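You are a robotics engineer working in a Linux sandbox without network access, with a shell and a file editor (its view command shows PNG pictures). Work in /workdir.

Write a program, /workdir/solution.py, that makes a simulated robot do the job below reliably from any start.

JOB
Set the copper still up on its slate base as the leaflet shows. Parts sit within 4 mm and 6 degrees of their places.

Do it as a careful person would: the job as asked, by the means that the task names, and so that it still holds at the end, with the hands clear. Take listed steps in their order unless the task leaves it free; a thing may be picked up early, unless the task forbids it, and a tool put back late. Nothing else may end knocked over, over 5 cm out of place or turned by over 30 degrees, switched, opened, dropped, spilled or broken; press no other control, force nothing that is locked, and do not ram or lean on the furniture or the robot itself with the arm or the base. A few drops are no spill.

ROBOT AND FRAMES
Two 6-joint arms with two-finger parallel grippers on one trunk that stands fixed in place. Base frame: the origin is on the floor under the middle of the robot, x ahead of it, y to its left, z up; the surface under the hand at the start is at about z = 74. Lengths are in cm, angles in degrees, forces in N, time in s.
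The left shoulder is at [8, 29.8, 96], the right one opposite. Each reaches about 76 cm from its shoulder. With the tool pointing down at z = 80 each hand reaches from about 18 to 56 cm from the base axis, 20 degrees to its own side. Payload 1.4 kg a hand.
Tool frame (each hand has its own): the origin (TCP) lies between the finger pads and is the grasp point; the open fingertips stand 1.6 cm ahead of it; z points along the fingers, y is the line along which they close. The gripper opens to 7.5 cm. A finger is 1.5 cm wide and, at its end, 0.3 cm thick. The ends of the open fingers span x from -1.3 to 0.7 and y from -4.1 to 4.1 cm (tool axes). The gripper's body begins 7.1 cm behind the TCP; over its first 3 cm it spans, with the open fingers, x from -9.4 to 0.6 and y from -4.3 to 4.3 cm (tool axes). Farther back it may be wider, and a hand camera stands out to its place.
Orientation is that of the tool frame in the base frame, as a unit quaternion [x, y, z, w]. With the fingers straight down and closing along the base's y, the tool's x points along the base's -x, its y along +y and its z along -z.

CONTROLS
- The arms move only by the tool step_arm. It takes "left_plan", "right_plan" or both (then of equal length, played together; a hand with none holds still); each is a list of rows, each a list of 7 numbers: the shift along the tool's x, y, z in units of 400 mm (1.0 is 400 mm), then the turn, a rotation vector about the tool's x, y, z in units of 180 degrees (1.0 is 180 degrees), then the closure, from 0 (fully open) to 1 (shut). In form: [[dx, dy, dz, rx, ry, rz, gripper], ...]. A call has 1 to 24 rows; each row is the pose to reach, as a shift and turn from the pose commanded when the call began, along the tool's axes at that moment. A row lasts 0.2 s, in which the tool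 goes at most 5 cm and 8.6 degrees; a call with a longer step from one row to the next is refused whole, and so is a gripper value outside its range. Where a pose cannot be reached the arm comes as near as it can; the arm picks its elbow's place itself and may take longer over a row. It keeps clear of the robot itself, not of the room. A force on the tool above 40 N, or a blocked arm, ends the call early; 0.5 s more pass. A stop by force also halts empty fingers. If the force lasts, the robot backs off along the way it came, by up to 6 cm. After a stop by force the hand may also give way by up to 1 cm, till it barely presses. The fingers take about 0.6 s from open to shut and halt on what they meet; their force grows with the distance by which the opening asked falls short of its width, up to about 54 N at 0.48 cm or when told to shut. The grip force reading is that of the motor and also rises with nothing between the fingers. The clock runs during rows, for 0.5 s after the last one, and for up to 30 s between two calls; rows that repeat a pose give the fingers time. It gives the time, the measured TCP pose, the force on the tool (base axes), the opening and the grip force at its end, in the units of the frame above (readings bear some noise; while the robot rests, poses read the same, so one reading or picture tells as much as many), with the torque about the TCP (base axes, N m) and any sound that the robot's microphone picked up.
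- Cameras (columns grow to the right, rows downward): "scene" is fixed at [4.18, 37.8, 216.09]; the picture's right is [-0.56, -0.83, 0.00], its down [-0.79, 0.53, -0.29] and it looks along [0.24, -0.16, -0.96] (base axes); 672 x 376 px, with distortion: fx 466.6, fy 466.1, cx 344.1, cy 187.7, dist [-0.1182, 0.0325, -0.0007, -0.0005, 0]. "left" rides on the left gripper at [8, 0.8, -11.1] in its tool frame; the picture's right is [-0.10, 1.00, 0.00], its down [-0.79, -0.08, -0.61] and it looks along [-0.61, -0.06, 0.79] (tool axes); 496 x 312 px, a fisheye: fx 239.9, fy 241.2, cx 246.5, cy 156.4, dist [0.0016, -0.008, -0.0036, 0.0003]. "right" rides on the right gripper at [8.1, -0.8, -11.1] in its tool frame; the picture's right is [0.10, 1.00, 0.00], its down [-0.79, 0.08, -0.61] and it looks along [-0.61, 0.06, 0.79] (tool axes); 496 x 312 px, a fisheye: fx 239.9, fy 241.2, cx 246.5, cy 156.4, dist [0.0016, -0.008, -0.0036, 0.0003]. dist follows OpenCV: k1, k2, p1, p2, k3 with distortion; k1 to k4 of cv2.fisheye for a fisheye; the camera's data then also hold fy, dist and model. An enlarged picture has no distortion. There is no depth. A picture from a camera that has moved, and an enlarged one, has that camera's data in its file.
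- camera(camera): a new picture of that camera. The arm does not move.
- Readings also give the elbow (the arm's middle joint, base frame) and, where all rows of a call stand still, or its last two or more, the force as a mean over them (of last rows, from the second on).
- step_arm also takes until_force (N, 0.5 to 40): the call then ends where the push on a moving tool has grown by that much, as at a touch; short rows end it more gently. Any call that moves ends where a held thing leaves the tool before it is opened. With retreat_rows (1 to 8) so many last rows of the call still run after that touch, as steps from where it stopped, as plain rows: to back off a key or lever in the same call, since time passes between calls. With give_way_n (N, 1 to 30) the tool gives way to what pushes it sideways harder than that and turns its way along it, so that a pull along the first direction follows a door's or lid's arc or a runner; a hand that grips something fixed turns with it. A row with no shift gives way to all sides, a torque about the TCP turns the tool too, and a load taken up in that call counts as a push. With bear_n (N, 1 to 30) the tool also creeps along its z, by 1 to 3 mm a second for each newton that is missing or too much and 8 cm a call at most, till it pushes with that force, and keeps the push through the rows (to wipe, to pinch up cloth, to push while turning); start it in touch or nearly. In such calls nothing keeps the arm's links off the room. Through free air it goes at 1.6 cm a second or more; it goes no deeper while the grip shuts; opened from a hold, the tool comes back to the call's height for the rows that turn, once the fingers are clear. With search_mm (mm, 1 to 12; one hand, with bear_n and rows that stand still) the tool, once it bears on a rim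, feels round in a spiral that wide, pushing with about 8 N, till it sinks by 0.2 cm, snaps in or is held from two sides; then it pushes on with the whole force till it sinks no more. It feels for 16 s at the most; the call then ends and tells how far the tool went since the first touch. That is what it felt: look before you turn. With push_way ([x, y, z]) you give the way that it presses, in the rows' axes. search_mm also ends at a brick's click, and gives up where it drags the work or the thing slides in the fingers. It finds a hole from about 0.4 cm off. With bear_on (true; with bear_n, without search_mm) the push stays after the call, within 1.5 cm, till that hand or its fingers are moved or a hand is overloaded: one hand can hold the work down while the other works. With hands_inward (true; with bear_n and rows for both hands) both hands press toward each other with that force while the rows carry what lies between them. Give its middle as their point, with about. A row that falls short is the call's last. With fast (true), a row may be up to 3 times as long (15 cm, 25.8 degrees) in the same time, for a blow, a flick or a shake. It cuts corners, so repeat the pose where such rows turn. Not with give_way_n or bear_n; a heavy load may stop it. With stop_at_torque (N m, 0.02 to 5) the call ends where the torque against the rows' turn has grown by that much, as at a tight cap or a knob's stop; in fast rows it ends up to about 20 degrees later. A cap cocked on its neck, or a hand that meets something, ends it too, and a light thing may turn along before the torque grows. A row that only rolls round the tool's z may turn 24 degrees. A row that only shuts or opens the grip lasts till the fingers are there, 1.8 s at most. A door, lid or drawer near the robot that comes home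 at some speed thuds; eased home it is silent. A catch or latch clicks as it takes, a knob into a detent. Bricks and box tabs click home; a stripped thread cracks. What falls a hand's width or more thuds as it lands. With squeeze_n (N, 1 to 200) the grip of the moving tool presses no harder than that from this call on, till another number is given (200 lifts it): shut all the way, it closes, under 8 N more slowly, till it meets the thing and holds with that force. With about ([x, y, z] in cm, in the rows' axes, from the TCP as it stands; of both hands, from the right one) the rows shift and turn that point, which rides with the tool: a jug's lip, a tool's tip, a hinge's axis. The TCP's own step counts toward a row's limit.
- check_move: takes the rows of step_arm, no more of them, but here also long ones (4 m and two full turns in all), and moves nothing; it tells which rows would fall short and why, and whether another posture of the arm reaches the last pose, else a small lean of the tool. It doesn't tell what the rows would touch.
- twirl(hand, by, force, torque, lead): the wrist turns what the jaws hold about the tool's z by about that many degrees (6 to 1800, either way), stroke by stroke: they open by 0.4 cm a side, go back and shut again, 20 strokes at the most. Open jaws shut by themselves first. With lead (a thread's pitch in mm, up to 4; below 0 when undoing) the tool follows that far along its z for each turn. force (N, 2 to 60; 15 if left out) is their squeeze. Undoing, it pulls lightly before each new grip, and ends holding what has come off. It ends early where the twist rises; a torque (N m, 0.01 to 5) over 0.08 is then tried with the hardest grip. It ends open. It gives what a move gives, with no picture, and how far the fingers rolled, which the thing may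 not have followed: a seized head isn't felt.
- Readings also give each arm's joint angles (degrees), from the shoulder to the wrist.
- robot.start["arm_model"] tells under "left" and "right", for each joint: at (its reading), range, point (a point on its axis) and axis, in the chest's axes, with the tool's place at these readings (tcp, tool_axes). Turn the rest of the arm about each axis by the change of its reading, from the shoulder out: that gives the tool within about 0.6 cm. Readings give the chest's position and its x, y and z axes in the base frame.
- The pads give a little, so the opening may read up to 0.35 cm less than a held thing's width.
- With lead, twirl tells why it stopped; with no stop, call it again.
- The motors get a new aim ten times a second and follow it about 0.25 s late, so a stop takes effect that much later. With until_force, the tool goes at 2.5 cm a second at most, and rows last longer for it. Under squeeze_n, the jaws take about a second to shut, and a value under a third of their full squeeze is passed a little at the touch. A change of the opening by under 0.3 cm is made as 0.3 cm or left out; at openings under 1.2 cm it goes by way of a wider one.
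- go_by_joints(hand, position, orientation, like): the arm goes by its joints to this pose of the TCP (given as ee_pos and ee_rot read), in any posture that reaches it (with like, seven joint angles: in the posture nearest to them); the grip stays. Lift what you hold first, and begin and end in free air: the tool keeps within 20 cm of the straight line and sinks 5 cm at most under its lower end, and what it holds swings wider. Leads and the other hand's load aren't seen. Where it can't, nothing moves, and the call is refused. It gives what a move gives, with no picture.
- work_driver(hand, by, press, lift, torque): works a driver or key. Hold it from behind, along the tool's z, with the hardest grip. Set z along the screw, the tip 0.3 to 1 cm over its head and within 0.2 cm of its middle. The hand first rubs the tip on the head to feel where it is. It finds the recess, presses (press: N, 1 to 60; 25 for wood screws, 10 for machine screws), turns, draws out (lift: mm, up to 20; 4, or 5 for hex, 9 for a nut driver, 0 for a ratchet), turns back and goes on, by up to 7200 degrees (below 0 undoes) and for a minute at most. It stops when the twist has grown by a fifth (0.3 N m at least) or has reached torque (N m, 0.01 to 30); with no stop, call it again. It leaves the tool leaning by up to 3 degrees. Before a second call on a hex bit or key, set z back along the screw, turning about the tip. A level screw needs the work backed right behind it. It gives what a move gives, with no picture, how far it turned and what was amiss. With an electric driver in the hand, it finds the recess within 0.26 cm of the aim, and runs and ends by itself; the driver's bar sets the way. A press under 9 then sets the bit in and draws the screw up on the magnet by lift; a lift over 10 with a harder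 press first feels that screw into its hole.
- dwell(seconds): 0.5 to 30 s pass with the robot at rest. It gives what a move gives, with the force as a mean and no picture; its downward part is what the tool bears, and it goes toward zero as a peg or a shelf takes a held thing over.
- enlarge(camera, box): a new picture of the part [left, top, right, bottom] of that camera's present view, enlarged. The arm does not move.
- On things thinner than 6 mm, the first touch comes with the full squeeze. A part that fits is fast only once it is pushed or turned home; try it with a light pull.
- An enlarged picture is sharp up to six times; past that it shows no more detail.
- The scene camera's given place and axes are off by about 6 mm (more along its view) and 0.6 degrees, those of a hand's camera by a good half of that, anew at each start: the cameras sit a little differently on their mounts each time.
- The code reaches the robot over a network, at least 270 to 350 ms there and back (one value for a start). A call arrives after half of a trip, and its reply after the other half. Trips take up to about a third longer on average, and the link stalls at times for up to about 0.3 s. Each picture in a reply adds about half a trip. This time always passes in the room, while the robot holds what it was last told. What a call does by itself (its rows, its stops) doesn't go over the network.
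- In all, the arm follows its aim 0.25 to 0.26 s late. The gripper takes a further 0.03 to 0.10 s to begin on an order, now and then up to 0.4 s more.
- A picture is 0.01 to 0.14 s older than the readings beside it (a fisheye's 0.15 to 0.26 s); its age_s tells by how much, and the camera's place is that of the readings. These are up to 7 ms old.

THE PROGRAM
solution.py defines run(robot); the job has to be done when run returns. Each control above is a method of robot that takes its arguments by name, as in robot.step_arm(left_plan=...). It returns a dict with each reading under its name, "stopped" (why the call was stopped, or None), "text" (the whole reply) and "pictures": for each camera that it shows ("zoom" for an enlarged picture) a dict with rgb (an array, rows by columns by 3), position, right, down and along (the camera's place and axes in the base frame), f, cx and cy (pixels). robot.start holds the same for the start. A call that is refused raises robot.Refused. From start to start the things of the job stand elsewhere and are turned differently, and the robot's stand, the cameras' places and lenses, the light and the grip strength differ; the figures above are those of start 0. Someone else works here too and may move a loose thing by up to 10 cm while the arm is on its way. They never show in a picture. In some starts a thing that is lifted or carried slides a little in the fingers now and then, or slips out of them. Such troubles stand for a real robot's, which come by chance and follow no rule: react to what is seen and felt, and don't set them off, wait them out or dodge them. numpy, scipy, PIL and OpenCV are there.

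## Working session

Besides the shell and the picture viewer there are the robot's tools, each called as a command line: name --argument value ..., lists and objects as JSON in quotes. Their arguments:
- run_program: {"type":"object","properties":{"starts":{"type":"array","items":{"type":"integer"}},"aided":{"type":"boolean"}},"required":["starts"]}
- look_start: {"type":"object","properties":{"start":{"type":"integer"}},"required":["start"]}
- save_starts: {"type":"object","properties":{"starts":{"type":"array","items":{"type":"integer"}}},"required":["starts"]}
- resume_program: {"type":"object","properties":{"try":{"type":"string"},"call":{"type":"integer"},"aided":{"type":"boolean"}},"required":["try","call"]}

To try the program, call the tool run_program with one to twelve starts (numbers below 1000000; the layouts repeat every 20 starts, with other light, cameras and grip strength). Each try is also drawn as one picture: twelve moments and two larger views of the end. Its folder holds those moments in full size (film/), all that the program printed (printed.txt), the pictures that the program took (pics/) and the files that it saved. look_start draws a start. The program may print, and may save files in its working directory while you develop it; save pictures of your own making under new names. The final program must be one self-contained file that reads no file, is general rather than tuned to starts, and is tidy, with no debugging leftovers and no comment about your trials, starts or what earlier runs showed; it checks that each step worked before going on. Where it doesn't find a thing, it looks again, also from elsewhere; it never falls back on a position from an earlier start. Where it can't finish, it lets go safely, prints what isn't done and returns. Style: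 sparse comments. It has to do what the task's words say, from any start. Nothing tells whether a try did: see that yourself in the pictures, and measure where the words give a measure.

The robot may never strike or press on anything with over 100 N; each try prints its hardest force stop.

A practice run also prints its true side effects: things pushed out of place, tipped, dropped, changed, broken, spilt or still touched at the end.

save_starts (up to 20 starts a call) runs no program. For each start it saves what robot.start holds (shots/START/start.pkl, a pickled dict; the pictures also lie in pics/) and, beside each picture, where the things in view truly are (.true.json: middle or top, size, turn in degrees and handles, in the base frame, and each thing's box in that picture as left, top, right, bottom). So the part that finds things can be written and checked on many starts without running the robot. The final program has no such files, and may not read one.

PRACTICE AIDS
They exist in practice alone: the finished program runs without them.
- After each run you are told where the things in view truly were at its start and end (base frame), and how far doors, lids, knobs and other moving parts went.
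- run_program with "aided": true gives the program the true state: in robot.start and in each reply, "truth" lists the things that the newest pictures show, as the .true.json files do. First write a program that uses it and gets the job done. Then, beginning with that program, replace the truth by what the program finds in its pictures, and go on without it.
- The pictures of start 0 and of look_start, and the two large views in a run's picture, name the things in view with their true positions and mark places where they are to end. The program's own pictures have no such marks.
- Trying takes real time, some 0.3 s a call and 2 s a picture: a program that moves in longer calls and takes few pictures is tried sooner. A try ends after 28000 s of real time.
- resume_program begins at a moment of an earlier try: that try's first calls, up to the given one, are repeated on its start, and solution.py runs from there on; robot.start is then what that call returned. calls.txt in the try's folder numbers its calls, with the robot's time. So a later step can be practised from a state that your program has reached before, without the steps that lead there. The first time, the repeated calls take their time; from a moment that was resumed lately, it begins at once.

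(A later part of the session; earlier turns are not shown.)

run_program --starts '[20,23,24,25,30,33,36,38]' --aided true

```text
start 20: the program ran to its end; ended at 1065 s after 550 calls; force stops 0; side effects: none; picture: runs/016_start20/film.png
truly, at the start (base frame, cm): slate base middle [53.5, 6.7, 75.2], turned 143.0 degrees; spirit burner middle [33.3, 41.5, 75.8], turned -35.0 degrees; low tripod middle [45.6, 34.0, 76.7], turned 91.0 degrees; copper pot middle [48.3, 55.9, 77.3], turned -78.0 degrees; steam plate middle [64.3, 28.6, 75.3], turned -153.0 degrees; copper column middle [36.1, 52.7, 76.9], turned 178.0 degrees; lavender basket middle [54.5, 29.1, 76.2], turned 83.0 degrees; copper dome middle [35.8, 30.5, 76.9], turned 87.0 degrees; blue bottle middle [54.1, -13.7, 76.7], turned 143.0 degrees; bottle funnel middle [44.2, -22.4, 75.6], turned 10.0 degrees; tall tripod middle [32.8, -39.9, 78.9], turned 75.0 degrees; cooling bucket middle [51.6, -27.7, 77.5], turned 74.0 degrees; cooling coil middle [29.8, -10.6, 78.9], turned 115.0 degrees; swan-neck pipe middle [34.3, 10.6, 78.0], turned -97.0 degrees; dial thermometer middle [52.3, -38.7, 75.3], turned -81.0 degrees; parts block middle [34.0, -25.0, 75.0], turned -90.0 degrees
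truly, at the end (base frame, cm): slate base middle [53.5, 6.7, 75.2], turned 143.0 degrees; spirit burner middle [58.8, 2.7, 77.6], turned -28.0 degrees; low tripod middle [58.7, 2.8, 78.5], turned 22.0 degrees; copper pot middle [58.6, 2.8, 83.8], turned -157.0 degrees; steam plate middle [58.7, 2.8, 87.1], turned -146.0 degrees; copper column middle [58.7, 2.9, 89.2], turned -167.0 degrees; lavender basket middle [58.8, 2.9, 91.1], turned 43.0 degrees; copper dome middle [58.7, 2.8, 94.2], turned 123.0 degrees; blue bottle middle [48.4, 10.6, 78.5], turned 133.0 degrees; bottle funnel middle [48.3, 10.6, 81.8], turned 83.0 degrees; tall tripod middle [48.4, 10.6, 80.7], turned 73.0 degrees; cooling bucket middle [48.3, 10.6, 88.4], turned 69.0 degrees; cooling coil middle [48.4, 10.7, 88.9], turned 175.0 degrees; swan-neck pipe middle [53.6, 6.7, 96.4], turned 143.0 degrees; dial thermometer middle [58.8, 2.8, 99.9], turned -37.0 degrees; parts block middle [34.0, -25.0, 75.0], turned -90.0 degrees
done 1065.2 34.760059842

start 23: the program ran to its end; ended at 918 s after 463 calls; force stops 0; side effects: still pipe is still touched; picture: runs/016_start23/film.png
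truly, at the start (base frame, cm): slate base middle [47.7, -7.2, 75.2], turned 171.0 degrees; spirit burner middle [29.1, 34.4, 75.8], turned 1.0 degrees; low tripod middle [49.8, 12.8, 76.7], turned 39.0 degrees; copper pot middle [52.2, 38.4, 77.3], turned -167.0 degrees; steam plate middle [23.6, 16.0, 75.3], turned 31.0 degrees; copper column middle [35.3, 43.4, 76.9], turned -112.0 degrees; lavender basket middle [33.6, 12.1, 76.2], turned 38.0 degrees; copper dome middle [38.9, 28.0, 76.9], turned -81.0 degrees; blue bottle middle [58.8, -20.3, 76.7], turned 118.0 degrees; bottle funnel middle [60.9, -27.7, 75.6], turned 86.0 degrees; tall tripod middle [42.7, -29.1, 78.9], turned -22.0 degrees; cooling bucket middle [55.1, -40.1, 77.5], turned -80.0 degrees; cooling coil middle [44.0, -40.0, 78.9], turned -97.0 degrees; swan-neck pipe middle [27.7, -18.2, 78.0], turned -103.0 degrees; dial thermometer middle [40.7, -50.5, 75.3], turned -165.0 degrees; parts block middle [29.0, -40.0, 75.0], turned -90.0 degrees
truly, at the end (base frame, cm): slate base middle [47.7, -7.2, 75.2], turned 171.0 degrees; spirit burner middle [54.1, -8.2, 77.6], turned -118.0 degrees; low tripod middle [54.1, -8.3, 78.5], turned 52.0 degrees; copper pot middle [54.0, -8.3, 83.8], turned 141.0 degrees; steam plate middle [54.0, -8.4, 87.1], turned -18.0 degrees; copper column middle [54.1, -8.3, 89.2], turned 92.0 degrees; lavender basket middle [54.0, -8.2, 91.1], turned -27.0 degrees; copper dome middle [54.0, -8.4, 94.2], turned -178.0 degrees; blue bottle middle [41.2, -6.3, 78.5], turned 141.0 degrees; bottle funnel middle [41.2, -6.2, 81.8], turned -180.0 degrees; tall tripod middle [41.2, -6.2, 80.7], turned 52.0 degrees; cooling bucket middle [41.2, -6.3, 88.4], turned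 70.0 degrees; cooling coil middle [41.3, -6.3, 88.9], turned -98.0 degrees; swan-neck pipe middle [47.7, -8.3, 99.7], turned 177.0 degrees; dial thermometer middle [40.7, -50.5, 75.3], turned -165.0 degrees; pipe rest middle [27.7, -18.4, 76.3], turned -103.0 degrees
failed pipe

start 24: the program ran to its end; ended at 758 s after 399 calls; force stops 0; side effects: still coil is still touched; picture: runs/016_start24/film.png
truly, at the start (base frame, cm): slate base middle [59.5, 15.3, 75.2], turned -7.0 degrees; spirit burner middle [31.9, 17.3, 75.8], turned -142.0 degrees; low tripod middle [63.7, 44.5, 76.7], turned -28.0 degrees; copper pot middle [37.5, 32.3, 77.3], turned -142.0 degrees; steam plate middle [38.8, 43.9, 75.3], turned 11.0 degrees; copper column middle [40.4, 56.1, 76.9], turned -102.0 degrees; lavender basket middle [48.7, 27.8, 76.2], turned -84.0 degrees; copper dome middle [67.3, 61.4, 76.9], turned 101.0 degrees; blue bottle middle [60.2, 2.0, 76.7], turned 96.0 degrees; bottle funnel middle [48.4, 1.5, 75.6], turned -105.0 degrees; tall tripod middle [73.0, -30.7, 78.9], turned -118.0 degrees; cooling bucket middle [48.0, -22.2, 77.5], turned -125.0 degrees; cooling coil middle [33.5, -5.3, 78.9], turned -1.0 degrees; swan-neck pipe middle [39.5, 15.9, 78.0], turned -96.0 degrees; dial thermometer middle [47.4, -36.8, 75.3], turned -42.0 degrees; parts block middle [39.0, -15.0, 75.0], turned -90.0 degrees
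truly, at the end (base frame, cm): slate base middle [59.5, 15.3, 75.2], turned -7.0 degrees; spirit burner middle [53.1, 16.2, 77.6], turned 123.0 degrees; low tripod middle [53.0, 16.1, 78.5], turned -8.0 degrees; copper pot middle [52.9, 16.0, 83.8], turned -128.0 degrees; steam plate middle [52.9, 16.0, 87.1], turned -98.0 degrees; copper column middle [40.4, 56.1, 76.9], turned -102.0 degrees; lavender basket middle [48.7, 27.8, 76.2], turned -84.0 degrees; copper dome middle [67.3, 61.4, 76.9], turned 101.0 degrees; blue bottle middle [66.0, 14.4, 78.5], turned 112.0 degrees; bottle funnel middle [66.0, 14.3, 81.8], turned -108.0 degrees; tall tripod middle [66.0, 14.3, 80.7], turned -127.0 degrees; cooling bucket middle [66.1, 14.4, 88.4], turned -87.0 degrees; cooling coil middle [66.1, 14.3, 89.2], turned 69.0 degrees; swan-neck pipe middle [39.5, 15.9, 78.0], turned -96.0 degrees; dial thermometer middle [47.4, -36.8, 75.3], turned -42.0 degrees; pipe rest middle [39.5, 15.9, 76.3], turned -96.0 degrees
failed coil

start 25: the program ran to its end; ended at 755 s after 371 calls; force stops 0; side effects: still coil is still touched; picture: runs/016_start25/film.png
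truly, at the start (base frame, cm): slate base middle [63.7, 7.9, 75.2], turned -100.0 degrees; spirit burner middle [66.1, 29.7, 75.8], turned -2.0 degrees; low tripod middle [54.3, 54.7, 76.7], turned 114.0 degrees; copper pot middle [40.2, 41.4, 77.3], turned -22.0 degrees; steam plate middle [53.5, 28.6, 75.3], turned 29.0 degrees; copper column middle [39.9, 15.8, 76.9], turned 49.0 degrees; lavender basket middle [50.1, 15.9, 76.2], turned -38.0 degrees; copper dome middle [67.5, 39.9, 76.9], turned -40.0 degrees; blue bottle middle [62.3, -29.1, 76.7], turned 15.0 degrees; bottle funnel middle [34.4, 6.0, 75.6], turned -153.0 degrees; tall tripod middle [55.3, -35.0, 78.9], turned -12.0 degrees; cooling bucket middle [56.6, -44.6, 77.5], turned -42.0 degrees; cooling coil middle [46.3, -31.8, 78.9], turned -103.0 degrees; swan-neck pipe middle [44.3, -2.5, 78.0], turned -77.0 degrees; dial thermometer middle [45.2, -23.5, 75.3], turned 169.0 degrees; parts block middle [39.0, -25.0, 75.0], turned -90.0 degrees
truly, at the end (base frame, cm): slate base middle [63.7, 7.9, 75.2], turned -100.0 degrees; spirit burner middle [64.8, 14.4, 77.6], turned -10.0 degrees; low tripod middle [64.7, 14.3, 78.5], turned 21.0 degrees; copper pot middle [64.7, 14.3, 83.8], turned -9.0 degrees; steam plate middle [64.8, 14.2, 87.1], turned 32.0 degrees; copper column middle [39.9, 15.8, 76.9], turned 49.0 degrees; lavender basket middle [50.1, 15.9, 76.2], turned -38.0 degrees; copper dome middle [67.5, 39.9, 76.9], turned -40.0 degrees; blue bottle middle [62.7, 1.5, 78.5], turned 111.0 degrees; bottle funnel middle [62.7, 1.5, 81.8], turned -139.0 degrees; tall tripod middle [62.7, 1.5, 80.7], turned 20.0 degrees; cooling bucket middle [62.7, 1.6, 88.4], turned -20.0 degrees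; cooling coil middle [62.7, 1.6, 89.1], turned -35.0 degrees; swan-neck pipe middle [44.3, -2.5, 78.0], turned -77.0 degrees; dial thermometer middle [45.2, -23.5, 75.3], turned 169.0 degrees; pipe rest middle [44.3, -2.5, 76.3], turned -77.0 degrees
failed coil

start 30: the program ran to its end; ended at 1258 s after 642 calls; force stops 0; side effects: none; picture: runs/016_start30/film.png
truly, at the start (base frame, cm): slate base middle [53.7, 9.8, 75.2], turned 177.0 degrees; spirit burner middle [31.8, 27.0, 75.8], turned 167.0 degrees; low tripod middle [41.6, 39.0, 76.7], turned 163.0 degrees; copper pot middle [41.9, 27.0, 77.3], turned 132.0 degrees; steam plate middle [51.2, 55.3, 75.3], turned 100.0 degrees; copper column middle [31.6, 56.0, 76.9], turned 163.0 degrees; lavender basket middle [60.7, 36.9, 76.2], turned 100.0 degrees; copper dome middle [57.1, 26.3, 76.9], turned -157.0 degrees; blue bottle middle [41.6, -8.5, 76.7], turned 14.0 degrees; bottle funnel middle [46.5, -35.3, 75.6], turned -177.0 degrees; tall tripod middle [61.7, -4.9, 78.9], turned 126.0 degrees; cooling bucket middle [54.5, -14.2, 77.5], turned 75.0 degrees; cooling coil middle [59.7, -23.1, 78.9], turned 59.0 degrees; swan-neck pipe middle [33.0, -3.7, 78.0], turned -74.0 degrees; dial thermometer middle [55.6, -29.6, 75.3], turned -174.0 degrees; pipe rest middle [33.0, -3.7, 76.3], turned -74.0 degrees
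truly, at the end (base frame, cm): slate base middle [53.7, 9.8, 75.2], turned 177.0 degrees; spirit burner middle [60.3, 9.5, 77.6], turned 107.0 degrees; low tripod middle [60.1, 9.5, 78.5], turned 177.0 degrees; copper pot middle [60.2, 9.5, 83.8], turned 107.0 degrees; steam plate middle [60.2, 9.4, 87.1], turned -22.0 degrees; copper column middle [60.2, 9.5, 89.2], turned -13.0 degrees; lavender basket middle [60.3, 9.4, 91.1], turned 58.0 degrees; copper dome middle [60.2, 9.5, 94.2], turned 157.0 degrees; blue bottle middle [47.3, 10.2, 78.5], turned 97.0 degrees; bottle funnel middle [47.3, 10.2, 81.8], turned -172.0 degrees; tall tripod middle [47.2, 10.1, 80.7], turned 177.0 degrees; cooling bucket middle [47.2, 10.1, 88.4], turned 86.0 degrees; cooling coil middle [47.3, 10.1, 88.9], turned 116.0 degrees; swan-neck pipe middle [53.7, 9.8, 96.4], turned 177.0 degrees; dial thermometer middle [60.2, 9.4, 99.9], turned -133.0 degrees; parts block middle [34.0, -25.0, 75.0], turned -90.0 degrees
done 1257.5 39.488076173

start 33: the program ran to its end; ended at 745 s after 393 calls; force stops 0; side effects: still coil is still touched; picture: runs/016_start33/film.png
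truly, at the start (base frame, cm): slate base middle [60.3, -0.6, 75.2], turned 6.0 degrees; spirit burner middle [48.9, 55.7, 75.8], turned 77.0 degrees; low tripod middle [45.9, 43.0, 76.7], turned 127.0 degrees; copper pot middle [36.8, 23.9, 77.3], turned 109.0 degrees; steam plate middle [59.7, 27.4, 75.3], turned -107.0 degrees; copper column middle [33.8, 42.3, 76.9], turned 125.0 degrees; lavender basket middle [63.5, 42.6, 76.2], turned 172.0 degrees; copper dome middle [50.3, 21.2, 76.9], turned -79.0 degrees; blue bottle middle [64.2, -21.2, 76.7], turned 178.0 degrees; bottle funnel middle [50.9, -30.5, 75.6], turned -38.0 degrees; tall tripod middle [45.3, -14.8, 78.9], turned 157.0 degrees; cooling bucket middle [30.7, -8.7, 77.5], turned -68.0 degrees; cooling coil middle [51.1, -45.0, 78.9], turned -93.0 degrees; swan-neck pipe middle [40.2, 4.1, 78.0], turned -99.0 degrees; dial thermometer middle [67.1, -30.6, 75.3], turned -102.0 degrees; parts block middle [34.0, -25.0, 75.0], turned -90.0 degrees
truly, at the end (base frame, cm): slate base middle [60.3, -0.6, 75.2], turned 6.0 degrees; spirit burner middle [53.9, -1.4, 77.6], turned 26.0 degrees; low tripod middle [53.7, -1.3, 78.5], turned 77.0 degrees; copper pot middle [53.7, -1.3, 83.8], turned 147.0 degrees; steam plate middle [53.6, -1.2, 87.1], turned -134.0 degrees; copper column middle [33.8, 42.3, 76.9], turned 125.0 degrees; lavender basket middle [63.5, 42.6, 76.2], turned 172.0 degrees; copper dome middle [50.3, 21.2, 76.9], turned -79.0 degrees; blue bottle middle [66.8, 0.0, 78.5], turned -134.0 degrees; bottle funnel middle [66.7, 0.1, 81.8], turned -44.0 degrees; tall tripod middle [66.6, 0.1, 80.7], turned 126.0 degrees; cooling bucket middle [66.7, 0.2, 88.4], turned -24.0 degrees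; cooling coil middle [66.8, 0.2, 89.1], turned 7.0 degrees; swan-neck pipe middle [40.2, 4.1, 78.0], turned -99.0 degrees; dial thermometer middle [67.1, -30.6, 75.3], turned -102.0 degrees; pipe rest middle [40.2, 4.1, 76.3], turned -99.0 degrees
failed coil

start 36: the program ran to its end; ended at 219 s after 123 calls; force stops 0; side effects: none; picture: runs/016_start36/film.png
truly, at the start (base frame, cm): slate base middle [58.7, 2.7, 75.2], turned -91.0 degrees; spirit burner middle [47.0, 34.8, 75.8], turned -73.0 degrees; low tripod middle [60.2, 43.8, 76.7], turned -141.0 degrees; copper pot middle [62.5, 27.2, 77.3], turned -145.0 degrees; steam plate middle [38.1, 44.7, 75.3], turned -44.0 degrees; copper column middle [33.8, 29.9, 76.9], turned -97.0 degrees; lavender basket middle [51.1, 27.2, 76.2], turned -164.0 degrees; copper dome middle [50.9, 45.6, 76.9], turned 5.0 degrees; blue bottle middle [45.8, -31.1, 76.7], turned -53.0 degrees; bottle funnel middle [38.7, 1.7, 75.6], turned -99.0 degrees; tall tripod middle [74.5, -12.6, 78.9], turned -16.0 degrees; cooling bucket middle [57.6, -40.6, 77.5], turned -51.0 degrees; cooling coil middle [48.2, -16.9, 78.9], turned 122.0 degrees; swan-neck pipe middle [38.7, 15.9, 78.0], turned -56.0 degrees; dial thermometer middle [57.9, -25.5, 75.3], turned 101.0 degrees; parts block middle [39.0, -25.0, 75.0], turned -90.0 degrees
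truly, at the end (base frame, cm): slate base middle [58.7, 2.7, 75.2], turned -91.0 degrees; spirit burner middle [58.9, 9.1, 77.6], turned -60.0 degrees; low tripod middle [60.2, 43.8, 76.7], turned -141.0 degrees; copper pot middle [62.5, 27.2, 77.3], turned -145.0 degrees; steam plate middle [38.1, 44.7, 75.3], turned -44.0 degrees; copper column middle [33.8, 29.9, 76.9], turned -97.0 degrees; lavender basket middle [51.1, 27.2, 76.2], turned -164.0 degrees; copper dome middle [50.9, 45.6, 76.9], turned 5.0 degrees; blue bottle middle [58.7, -3.8, 78.5], turned -41.0 degrees; bottle funnel middle [35.9, -6.1, 75.2], turned -92.0 degrees; tall tripod middle [74.5, -12.6, 78.9], turned -16.0 degrees; cooling bucket middle [57.6, -40.6, 77.5], turned -51.0 degrees; cooling coil middle [48.2, -16.9, 78.9], turned 122.0 degrees; swan-neck pipe middle [38.7, 15.9, 78.0], turned -56.0 degrees; dial thermometer middle [57.9, -25.5, 75.3], turned 101.0 degrees; pipe rest middle [38.7, 15.9, 76.3], turned -56.0 degrees
failed funnel

start 38: the program ran to its end; ended at 304 s after 164 calls; force stops 0; side effects: none; picture: runs/016_start38/film.png
truly, at the start (base frame, cm): slate base middle [56.4, 4.3, 75.2], turned 179.0 degrees; spirit burner middle [39.4, 47.6, 75.8], turned -77.0 degrees; low tripod middle [31.4, 50.6, 76.7], turned 61.0 degrees; copper pot middle [54.3, 35.4, 77.3], turned -108.0 degrees; steam plate middle [32.6, 37.4, 75.3], turned -85.0 degrees; copper column middle [42.7, 23.2, 76.9], turned -96.0 degrees; lavender basket middle [53.9, 24.0, 76.2], turned 160.0 degrees; copper dome middle [54.6, 46.6, 76.9], turned -63.0 degrees; blue bottle middle [37.9, -0.9, 76.7], turned -68.0 degrees; bottle funnel middle [33.8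, -41.9, 75.6], turned -156.0 degrees; tall tripod middle [48.3, -40.7, 78.9], turned 95.0 degrees; cooling bucket middle [68.0, -8.5, 77.5], turned -167.0 degrees; cooling coil middle [44.3, -16.0, 78.9], turned -12.0 degrees; swan-neck pipe middle [31.5, 8.4, 78.0], turned -89.0 degrees; dial thermometer middle [31.6, -9.0, 75.3], turned -159.0 degrees; parts block middle [34.0, -25.0, 75.0], turned -90.0 degrees
truly, at the end (base frame, cm): slate base middle [56.4, 4.3, 75.2], turned 179.0 degrees; spirit burner middle [63.0, 4.2, 77.6], turned -67.0 degrees; low tripod middle [31.4, 50.6, 76.7], turned 61.0 degrees; copper pot middle [54.3, 35.4, 77.3], turned -108.0 degrees; steam plate middle [32.6, 37.4, 75.3], turned -85.0 degrees; copper column middle [42.7, 23.2, 76.9], turned -96.0 degrees; lavender basket middle [53.9, 24.0, 76.2], turned 160.0 degrees; copper dome middle [54.6, 46.6, 76.9], turned -63.0 degrees; blue bottle middle [49.8, 4.4, 78.5], turned -91.0 degrees; bottle funnel middle [52.5, 6.3, 77.4], turned -49.0 degrees; tall tripod middle [48.3, -40.7, 78.9], turned 95.0 degrees; cooling bucket middle [68.0, -8.5, 77.5], turned -167.0 degrees; cooling coil middle [44.3, -16.0, 78.9], turned -12.0 degrees; swan-neck pipe middle [31.5, 8.4, 78.0], turned -89.0 degrees; dial thermometer middle [31.6, -9.0, 75.3], turned -159.0 degrees; pipe rest middle [31.5, 8.4, 76.3], turned -89.0 degrees
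failed funnel
```

```bash
cd /workdir; ls; ls runs | tail -20; wc -l src/* dev/*.py
```

```text
dev
pics
runs
shots
solution.py
src
start0
013_start1
013_start10
013_start12
013_start2
013_start9
014_start1
014_start2
014_start7
014_start9
015_start0
015_start21
015_start42
016_start20
016_start23
016_start24
016_start25
016_start30
016_start33
016_start36
016_start38
   116 src/a_kin.py
   164 src/b_solids.py
   142 src/c_match.py
   135 src/d_parts.py
   247 src/e_belief.py
    81 src/f_room.py
   129 src/g_see.py
   171 src/h_plan.py
   160 src/j_move.py
    19 dev/an1.py
    13 dev/an2.py
    27 dev/an3.py
    47 dev/b1.py
    13 dev/b2.py
    12 dev/b3.py
    22 dev/c1.py
    25 dev/e1.py
    13 dev/e2.py
    34 dev/e3.py
    15 dev/e4.py
    21 dev/e5.py
    45 dev/e6.py
    41 dev/e7.py
    48 dev/e8.py
    16 dev/f1.py
    17 dev/f2.py
    19 dev/f3.py
    27 dev/fake.py
    27 dev/fing.py
    16 dev/fk7.py
   127 dev/geo.py
    22 dev/h1.py
     9 dev/h2.py
    15 dev/k1.py
    37 dev/k2.py
    41 dev/k3.py
    65 dev/kin.py
    21 dev/km.py
    18 dev/leaf.py
    12 dev/lg.py
    10 dev/names.py
    17 dev/ops.py
    27 dev/ov.py
    14 dev/p1.py
    11 dev/p2.py
    22 dev/pl.py
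    18 dev/plot.py
     9 dev/r13.py
    18 dev/reach.py
    30 dev/rec.py
    27 dev/rect.py
    40 dev/refilter.py
    46 dev/refine.py
    27 dev/replay.py
    10 dev/scale.py
    19 dev/shapes0.py
    16 dev/sheet.py
    32 dev/sv.py
     9 dev/t.py
    20 dev/vis.py
    43 dev/x0.py
  2694 total
```

```bash
cd /workdir; cat src/a_kin.py src/b_solids.py src/c_match.py
```

```text
"""Sets up the copper still: finds the parts by their outlines and seats each under camera guidance."""
from functools import cached_property, lru_cache

import cv2
import numpy as np
from scipy.spatial import ConvexHull
from scipy.spatial.transform import Rotation

cv2.setNumThreads(1)
rad = np.radians
norm = np.linalg.norm
UP = np.array([0.0, 0.0, 1.0])
TABLE = 74.0
HOOK = []  # dev
def note(*a): [h(*a) for h in HOOK]  # dev


# ---------------------------------------------------------------- poses (4 x 4, cm)

def unit(v):
    v = np.asarray(v, float)
    return v / np.maximum(norm(v, axis=-1, keepdims=True), 1e-12)


def shift(v):
    v = np.asarray(v, float)
    T = np.zeros(v.shape[:-1] + (4, 4)) + np.eye(4)
    T[..., :3, 3] = v
    return T


def turn(axis, angle):
    T = shift(np.zeros(np.shape(angle) + (3,)))
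    j, k = (axis + 1) % 3, (axis + 2) % 3
    T[..., j, j] = T[..., k, k] = np.cos(angle)
    T[..., k, j] = np.sin(angle)
    T[..., j, k] = -np.sin(angle)
    return T


def pose(R, p):
    T = shift(p)
    T[..., :3, :3] = R
    return T


def inv(T):
    R = np.swapaxes(T[..., :3, :3], -1, -2)
    return pose(R, -(R @ T[..., :3, 3:])[..., 0])


def apply(T, points):
    return np.asarray(points, float) @ np.swapaxes(T[..., :3, :3], -1, -2) + (T[..., None, :3, 3] if T.ndim > 2 else T[:3, 3])


def nudge(T, twist):
    """T turned about its own origin by twist[:3] and shifted by twist[3:], both in the outer axes."""
    twist = np.asarray(twist, float)
    return pose(Rotation.from_rotvec(twist[..., :3]).as_matrix() @ T[..., :3, :3], T[..., :3, 3] + twist[..., 3:])


def gap(A, B):
    """The twist that nudges A onto B."""
    R = B[..., :3, :3] @ np.swapaxes(A[..., :3, :3], -1, -2)
    return np.concatenate([Rotation.from_matrix(R).as_rotvec(), B[..., :3, 3] - A[..., :3, 3]], -1)


def angle(a, b):
    return np.degrees(np.arccos(np.clip((unit(a) * unit(b)).sum(-1), -1, 1)))


# ---------------------------------------------------------------- arm kinematics

SIDE = {"left": 1.0, "right": -1.0}
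UPPER, FORE, FORE_UP, LINK = 26.4, np.hypot(24.5, 6.0), np.arctan2(6.0, 24.5), 7.4
WRIST = np.array([-4.4, 0.0, -16.63])
FLIP = np.diag([-1.0, 1.0, -1.0, 1.0])
Q_LO = rad([-140, -88, 14, -88, -88, -118])
Q_HI = rad([140, 118, 175, 88, 88, 118])


def aim(heading, tilt):
    """The tool leaning by tilt from straight down toward heading, its fingers closing level."""
    return turn(2, heading) @ turn(1, -np.asarray(tilt, float)) @ FLIP


def links(side, q):
    """Shoulder, elbow and the two wrist joints, and the pitch of the link between these."""
    a, q2, q4, q5 = np.moveaxis(q, -1, 0)[:4]
    fore = q2 + q4 - np.pi / 2
    pitch = fore + q5 - np.pi / 2
    r = np.cumsum([2 + 0 * a, UPPER * np.sin(q2), FORE * np.cos(FORE_UP - fore), -LINK * np.sin(pitch)], 0)
    z = np.cumsum([96 + 0 * a, UPPER * np.cos(q2), FORE * np.sin(FORE_UP - fore), -LINK * np.cos(pitch)], 0)
    return np.stack([6 + r * np.cos(a), 30 * side + r * np.sin(a), z], -1), pitch


def fk(side, q):
    points, pitch = links(side, q)
    R = turn(2, q[..., 0]) @ turn(1, pitch) @ turn(0, q[..., 4]) @ turn(2, q[..., 5]) @ FLIP
    return shift(points[3]) @ R @ shift(-WRIST)


def ik(side, T):
    """Joints for a tool pose, and the stretch (cm) that is left in the arm."""
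    w = T[..., :3, 3] + T[..., :3, :3] @ WRIST - [6, 30 * side, 96]
    a = np.arctan2(w[..., 1], w[..., 0])
    M = turn(2, -a) @ T @ FLIP
    pitch = np.arctan2(M[..., 0, 2], M[..., 2, 2])
    r = np.hypot(w[..., 0], w[..., 1]) - 2 + LINK * np.sin(pitch)
    z = w[..., 2] + LINK * np.cos(pitch)
    d = np.hypot(r, z)
    bend = np.arccos(np.clip((d * d - UPPER ** 2 - FORE ** 2) / (2 * UPPER * FORE), -1, 1))
    q2 = np.arctan2(r, z) - np.arctan2(FORE * np.sin(bend), UPPER + FORE * np.cos(bend))
    q4 = bend + FORE_UP
    return np.stack([a, q2, q4, pitch - q2 - q4 + np.pi, -np.arcsin(np.clip(M[..., 1, 2], -1, 1)),
                     np.arctan2(M[..., 1, 0], M[..., 1, 1])], -1), UPPER + FORE - d
from a_kin import *  # dev


# ---------------------------------------------------------------- solids
# outline() lists points on the edges seen from an eye, each as place, tangent and outward direction.
# hits() tells which of the rays from P to P + D pass through the solid. skin() lists points on it.

def spread(lengths, step):
    """Even samples along several stretches: the index of each sample's stretch, and its fraction of it."""
    n = (np.asarray(lengths) / step + 0.6).astype(int)
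    k = np.repeat(np.arange(len(n)), n)
    return k, (np.arange(len(k)) - (np.cumsum(n) - n)[k] + 0.5) / n[k]


class Lathe:
    """Turned about z; the closed profile of radii and heights runs anticlockwise."""

    def __init__(self, *profile, at=(0, 0, 0)):
        self.at = np.array(at, float)
        self.p = np.reshape(profile, (-1, 2)).astype(float)
        self.d = np.roll(self.p, -1, 0) - self.p
        self.n = unit(self.d[:, ::-1] * [1, -1])
        self.n[np.abs(self.n[:, 0]) < 1e-4, 0] = 1e-4
        self.c = (self.n * self.p).sum(1)
        a = np.arange(16)[:, None] * np.pi / 8
        r, z = self.p.T
        self.corners = np.stack([r * np.cos(a), r * np.sin(a), z + 0 * a], -1).reshape(-1, 3) + self.at

    def outline(self, eye, step):
        eye = eye - self.at
        rho = max(np.hypot(*eye[:2]), 1e-6)
        k, t = spread(2 * np.pi * self.p[:, 0], step)
        a, p, m, n = 2 * np.pi * t, self.p[k], self.n[k - 1], self.n[k]
        sight = np.column_stack([rho * np.cos(a), eye[2] + 0 * a]) - p
        front = 1 * ((m * sight).sum(1) > 0) + ((n * sight).sum(1) > 0)
        keep = np.where(front == 1, m[:, 0] * n[:, 1] > m[:, 1] * n[:, 0], (front == 2) & ((m * n).sum(1) < 0.8))
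        circles = np.column_stack([a, p, 0 * p, unit(m + n), 1 + 0 * a])[keep]
        cos = (self.c - self.n[:, 1] * eye[2]) / (self.n[:, 0] * rho)
        k, t = spread(norm(self.d, axis=1) * (np.abs(cos) < 1) * (self.n[:, 0] > 0), step)
        sides = np.column_stack([np.arccos(cos[k].clip(-1, 1)), self.p[k] + t[:, None] * self.d[k], unit(self.d[k]), self.n[k], 0 * t])
        a, r, z, tr, tz, nr, nz, level = np.vstack([circles, sides, sides * ([-1] + 7 * [1])]).T
        a = a + np.arctan2(eye[1], eye[0])
        c, s = np.cos(a), np.sin(a)
        return np.column_stack([np.column_stack([r * c, r * s, z]) + self.at,
                                tr * c - level * s, tr * s + level * c, tz, nr * c, nr * s, nz])

    def hits(self, P, D):
        P = P - self.at
        nr, nz = self.n[:, :1], self.n[:, 1:]
        e, g = self.c[:, None] - nz * P[:, 2], nz * D[:, 2]
        pp, pd, dd = (P[:, :2] ** 2).sum(1), (P[:, :2] * D[:, :2]).sum(1), (D[:, :2] ** 2).sum(1)
        A, B, C = nr ** 2 * dd - g * g + 1e-14, nr ** 2 * pd + e * g, nr ** 2 * pp - e * e
        disc = B * B - A * C
        t = (-B + np.sqrt(np.maximum(disc, 0)) * np.array([1, -1])[:, None, None]) / A
        r = np.sqrt(np.maximum(pp + t * (2 * pd + t * dd), 0)) - self.p[:, :1]
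        z = P[:, 2] + t * D[:, 2] - self.p[:, 1:]
        s = r * self.d[:, :1] + z * self.d[:, 1:]
        ok = (disc > 0) & (t > 0) & (t < 1) & (s >= 0) & (s <= (self.d ** 2).sum(1)[:, None])
        return (ok & (np.abs(r * nr + z * nz) < 0.01)).any((0, 1))

    def skin(self, step):
        k, t = spread(norm(self.d, axis=1), step)
        p = np.vstack([self.p, self.p[k] + t[:, None] * self.d[k]])
        k, t = spread(2 * np.pi * p[:, 0], step)
        return np.column_stack([p[k, 0] * np.cos(2 * np.pi * t), p[k, 0] * np.sin(2 * np.pi * t), p[k, 1]]) + self.at


class Hull:
    """The convex solid around some corners."""

    def __init__(self, corners):
        self.corners = np.array(corners, float)
        hull = ConvexHull(self.corners)
        normals = hull.equations[:, :3]
        self.planes = np.unique(hull.equations.round(6), axis=0)
        self.a, self.b, self.m, self.n = np.swapaxes(
            [(*self.corners[np.delete(hull.simplices[i], k)], normals[i], normals[j])
             for i, near in enumerate(hull.neighbors) for k, j in enumerate(near)
             if i < j and normals[i] @ normals[j] < 0.999], 0, 1)

    def outline(self, eye, step):
        front = 1 * ((self.m * (eye - self.a)).sum(1) > 0) + ((self.n * (eye - self.a)).sum(1) > 0)
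        keep = (front == 1) | ((front == 2) & ((self.m * self.n).sum(1) < 0.5))
        d = self.b - self.a
        k, t = spread(norm(d, axis=1) * keep, step)
        return np.hstack([self.a[k] + t[:, None] * d[k], unit(d)[k], unit(self.m + self.n)[k]])

    def hits(self, P, D):
        rate = D @ self.planes[:, :3].T + 1e-12
        t = -(P @ self.planes[:, :3].T + self.planes[:, 3]) / rate
        return np.where(rate < 0, t, 0).max(1).clip(0) < np.where(rate > 0, t, 1).min(1).clip(None, 1)

    def skin(self, step):
        k, t = spread(norm(self.b - self.a, axis=1), step)
        return np.vstack([self.corners, self.a[k] + t[:, None] * (self.b - self.a)[k]])

    def distance(self, P):
        return (self.planes[:, :3].astype(np.float32) @ P.T + self.planes[:, 3:].astype(np.float32)).max(0)


class Tube:
    """A round tube along a polyline."""

    def __init__(self, points, radius):
        p = np.array(points, float).reshape(-1, 3)
        self.a, self.d, self.r = p[:-1], np.diff(p, axis=0), radius
        self.s = np.r_[0, np.cumsum(norm(self.d, axis=1))]
        self.corners = (p[:, None] + radius * np.vstack([np.eye(3), -np.eye(3)])).reshape(-1, 3)

    def outline(self, eye, step):
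        s = spread(self.s[-1:], step)[1] * self.s[-1]
        k = np.searchsorted(self.s, s) - 1
        T = unit(self.d[k])
        P = self.a[k] + T * (s - self.s[k])[:, None]
        out = unit(np.cross(T, eye - P))
        return np.vstack([np.hstack([P + self.r * o, T, o]) for o in (out, -out)])

    def hits(self, P, D):
        dd, aa, ad = (D * D).sum(1)[:, None], (self.d ** 2).sum(1), D @ self.d.T
        wd = (P * D).sum(1)[:, None] - D @ self.a.T
        wa = P @ self.d.T - (self.a * self.d).sum(1)
        ww = (P * P).sum(1)[:, None] - 2 * P @ self.a.T + (self.a ** 2).sum(1)
        s = ((wa * dd - wd * ad) / (aa * dd - ad * ad + 1e-9)).clip(0, 1)
        t = ((s * ad - wd) / dd).clip(0, 1)
        return (ww + t * t * dd + s * s * aa + 2 * (t * wd - s * wa - s * t * ad) < self.r ** 2).any(1)

    def skin(self, step):
        return np.vstack([self.outline(np.array(eye), step)[:, :3] for eye in ([0, 0, 99], [0, 99, 0], [0, 99, 99], [0, -99, 99])])


def box(x, y, z, yaw=0.0):
    return Hull(apply(turn(2, rad(yaw)), [[a, b, c] for a in x for b in y for c in z]))


def thinned(points, step):
    return points[np.unique((points / step).round(), axis=0, return_index=True)[1]]


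class Shape:
    """Some solids that move as one."""

    def __init__(self, *solids):
        self.solids = solids
        self.corners = np.vstack([s.corners for s in solids])
        self.low, self.high = self.corners.min(0), self.corners.max(0)
        self.middle = (self.low + self.high) / 2
        self.radius = norm(self.corners - self.middle, axis=1).max()

    @cached_property
    def skin(self):
        return thinned(np.vstack([s.skin(0.4) for s in self.solids]), 0.4)

    def hides(self, points, eye):
        points = points + 0.1 * unit(eye - points)
        D = eye - points
        t = (((self.middle - points) * D).sum(1) / (D * D).sum(1)).clip(0, 1)
        hidden = norm(points + t[:, None] * D - self.middle, axis=1) < self.radius
        if hidden.any():
            hidden[hidden] = np.any([s.hits(points[hidden], D[hidden]) for s in self.solids], 0)
        return hidden

    def outline(self, eye, step):
        rows = np.vstack([s.outline(eye, step) for s in self.solids])
        return rows[~self.hides(rows[:, :3] + 0.03 * rows[:, 6:], eye)]
from b_solids import *  # dev


# ---------------------------------------------------------------- matching shapes to pictures
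# Poses here are in the camera's axes; blockers are (shape, pose) pairs that may stand in front.

OPPONENT = np.array([[0.33, 0.6, 0.3], [0.33, -0.6, 0.3], [0.33, 0.0, -0.6]], np.float32)


def sample(image, at):
    at = np.asarray(at, np.float32)
    return cv2.remap(image, at.reshape(len(at), -1, 2), None, cv2.INTER_LINEAR).reshape(at.shape[:-1] + image.shape[2:])


def doubled(n):
    return np.column_stack([n[:, 0] ** 2 - n[:, 1] ** 2, 2 * n[:, 0] * n[:, 1]])


class Match:
    """A fitted pose, with how much of the outline the picture bears out and the normal equations there."""

    def __init__(self, T, score=0.0, count=0, H=None, b=None):
        self.T, self.score, self.count, self.H, self.b = T, score, count, H, b


class Picture:
    def __init__(self, shot):
        self.rgb = shot["rgb"].astype(np.float32)
        self.f, self.centre = shot["f"], np.array([shot["cx"], shot["cy"]])
        self.size = np.array(self.rgb.shape[1::-1])
        self.levels = {}

    def edges(self, level):
        """The squared gradient with its angle doubled, and the value that counts as a faint edge."""
        if level not in self.levels:
            tone = self.rgb @ OPPONENT
            for _ in range(level):
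                tone = cv2.pyrDown(tone)
            tone = cv2.GaussianBlur(tone, (0, 0), 0.6 if level else 0.9)
            gx, gy = (cv2.Scharr(tone, cv2.CV_32F, *d, scale=1 / 32) for d in ((1, 0), (0, 1)))
            field = np.dstack([(gx * gx - gy * gy).sum(2), 2 * (gx * gy).sum(2)])
            self.levels[level] = field, np.clip(8 * np.median(norm(field[::3, ::3], axis=2)), 2 + 2 * level, 12)
        return self.levels[level]

    def project(self, X):
        return X[..., :2] / np.maximum(X[..., 2:], 0.1) * self.f + self.centre

    def shows(self, X, blockers, border=3):
        u = self.project(X)
        ok = ((u > border) & (u < self.size - 1 - border)).all(1) & (X[:, 2] > 1)
        for shape, T in blockers:
            back = inv(T)
            ok[ok] = ~shape.hides(apply(back, X[ok]), back[:3, 3])
        return ok

    def scale(self, shape, T):
        return self.f / max(apply(T, shape.middle)[2], 5)

    def contour(self, shape, T, blockers, step):
        """The visible outline: pixels, their normals, and how a twist moves them along these."""
        rows = shape.outline(inv(T)[:3, 3], step / self.scale(shape, T))
        X, t = apply(T, rows[:, :3]), rows[:, 3:6] @ T[:3, :3].T
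        ok = self.shows(X + 0.03 * rows[:, 6:] @ T[:3, :3].T, blockers)
        X, t = X[ok], t[ok]
        n = unit(t[:, :2] * X[:, 2:] - X[:, :2] * t[:, 2:])[:, ::-1] * [1, -1]
        g = np.column_stack([n, -(n * X[:, :2]).sum(1) / X[:, 2]]) * self.f / X[:, 2:]
        return self.project(X), n, np.hstack([np.cross(X - T[:3, 3], g), g])

    def crossings(self, u, n, reach, level):
        """Offsets and strengths of the clearest edges along each normal."""
        field, faint = self.edges(level)
        s = np.arange(-int(reach / 2 ** level) - 2, int(reach / 2 ** level) + 3)
        at = u[:, None] / 2 ** level + s[:, None] * n[:, None]
        along = 1.5 * n[:, None, ::-1] * [1, -1]
        m = sum(sample(field, at + k * along) for k in (-1, 0, 1)) / 3
        m = np.sqrt(np.maximum((m * doubled(n)[:, None]).sum(2), 0))
        a, b, c = m[:, :-2], m[:, 1:-1], m[:, 2:]
        strength = ((b >= a) & (b > c)) * b * b / (b * b + faint)
        offset = (s[1:-1] + np.clip(0.5 * (a - c) / (a - 2 * b + c - 1e-6), -1, 1)) * 2 ** level
        best = np.argsort(-strength, 1)[:, :6]
        return np.take_along_axis(offset, best, 1), np.take_along_axis(strength, best, 1)

    def slide(self, u, n, spread_px, level, count):
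        """The shifts at which an outline lies best on the picture's edges."""
        field, faint = self.edges(level)
        u, reach = u / 2 ** level, int(min(3 * spread_px, self.size[0]) / 2 ** level) + 2
        low = np.floor(u.min(0)).astype(int)
        w, h = np.ceil(u.max(0)).astype(int) - low + 1
        template = np.zeros((h, w, 2), np.float32)
        np.add.at(template, tuple((np.round(u).astype(int) - low).T[::-1]), doubled(n) / len(u))
        crop = cv2.warpAffine(field, np.column_stack([np.eye(2), reach - low]), (int(w + 2 * reach), int(h + 2 * reach)))
        crop = cv2.GaussianBlur(crop / (norm(crop, axis=2, keepdims=True) + 3 * faint).astype(np.float32), (0, 0), 0.8)
        d = np.mgrid[-reach:reach + 1, -reach:reach + 1][::-1].transpose(1, 2, 0) * 2 ** level
        score = cv2.matchTemplate(crop, template, cv2.TM_CCORR) - 0.008 * ((d / spread_px) ** 2).sum(2)
        peaks = (score >= cv2.dilate(score, np.ones((5, 5)))) & (score >= score.max() - 0.25 * abs(score.max()))
        return d[peaks][np.argsort(-score[peaks])[:count]]

    def polish(self, shape, T, guess, stiffness, blockers, step, widths, level, starts):
        """Draws the outline onto the edges within ever narrower widths, from several starting twists."""
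        u, n, J = self.contour(shape, T, blockers, step)
        if len(u) < 12:
            return Match(T)
        offset, strength = self.crossings(u, n, 2.5 * widths[0] + np.abs(J @ starts.T).max(), level)
        off, x = gap(guess, T), starts.copy()
        worth = min(1, 40 / len(u))
        for width in widths:
            r = offset - (x @ J.T)[..., None]
            k = strength * np.exp(-0.5 * (r / width) ** 2)
            total = k.sum(2)
            w = total / (total + 0.15) * worth / width ** 2
            H = np.einsum("hn,ni,nj->hij", w, J, J, optimize=True)
            b = (w * (k * offset).sum(2) / (total + 1e-9)) @ J
            x = np.linalg.solve(H + stiffness, (b - stiffness @ off)[..., None])[..., 0]
        r = offset - (x @ J.T)[..., None]
        score = (strength * np.exp(-0.5 * (r / (1.3 * width)) ** 2)).max(2).mean(1)
        best = np.argmax(score - 0.004 * (((x + off) @ stiffness) * (x + off)).sum(1))
        return Match(nudge(T, x[best]), score[best], len(u) * step, H[best], b[best] - H[best] @ x[best])

    def fit(self, shape, guess, cov, blockers=(), tries=2):
        scale = self.scale(shape, guess)
        size = scale * shape.radius
        step = np.clip(min(size, 250) / 22, 2.5, 8)
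        u, n, J = self.contour(shape, guess, blockers, step)
        if len(u) < 12:
            return Match(guess)
        stiffness = np.linalg.inv(cov + 1e-8 * np.eye(6))
        doubt = np.sqrt(np.percentile(((J @ cov) * J).sum(1), 90))
        level = int(np.clip(np.log2(max(min(size / 22, doubt), 1)), 0, 3))
        middle = apply(guess, shape.middle)
        shifts = self.slide(u, n, doubt, level, tries) if doubt > 2 else [(0, 0)]
        ray = np.r_[0, 0, 0, unit(middle)]
        depths = np.linspace(-1, 1, 5)[:, None] * ray * min(1.5 * np.sqrt(ray @ cov @ ray), 0.1 * norm(middle))
        fine = np.hypot(0.6, 0.012 * scale)
        coarse = max(np.clip(doubt, 0, size / 25), 1.3 * fine)
        found = []
        for du, dv in shifts:
            m = Match(nudge(guess, [0, 0, 0, du / scale, dv / scale, 0]))
            for widths, lev, starts in ((np.geomspace(coarse, max(coarse / 2.5, fine), 7), max(level - 1, 0), depths),
                                        (np.geomspace(max(coarse / 2.5, 1.5 * fine), fine, 6), 0, np.zeros((1, 6)))):
                m = self.polish(shape, m.T, guess, stiffness, blockers, step, widths, lev, starts)
            found.append(m)
        return max(found, key=lambda m: m.score - 0.004 * gap(guess, m.T) @ stiffness @ gap(guess, m.T))
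```

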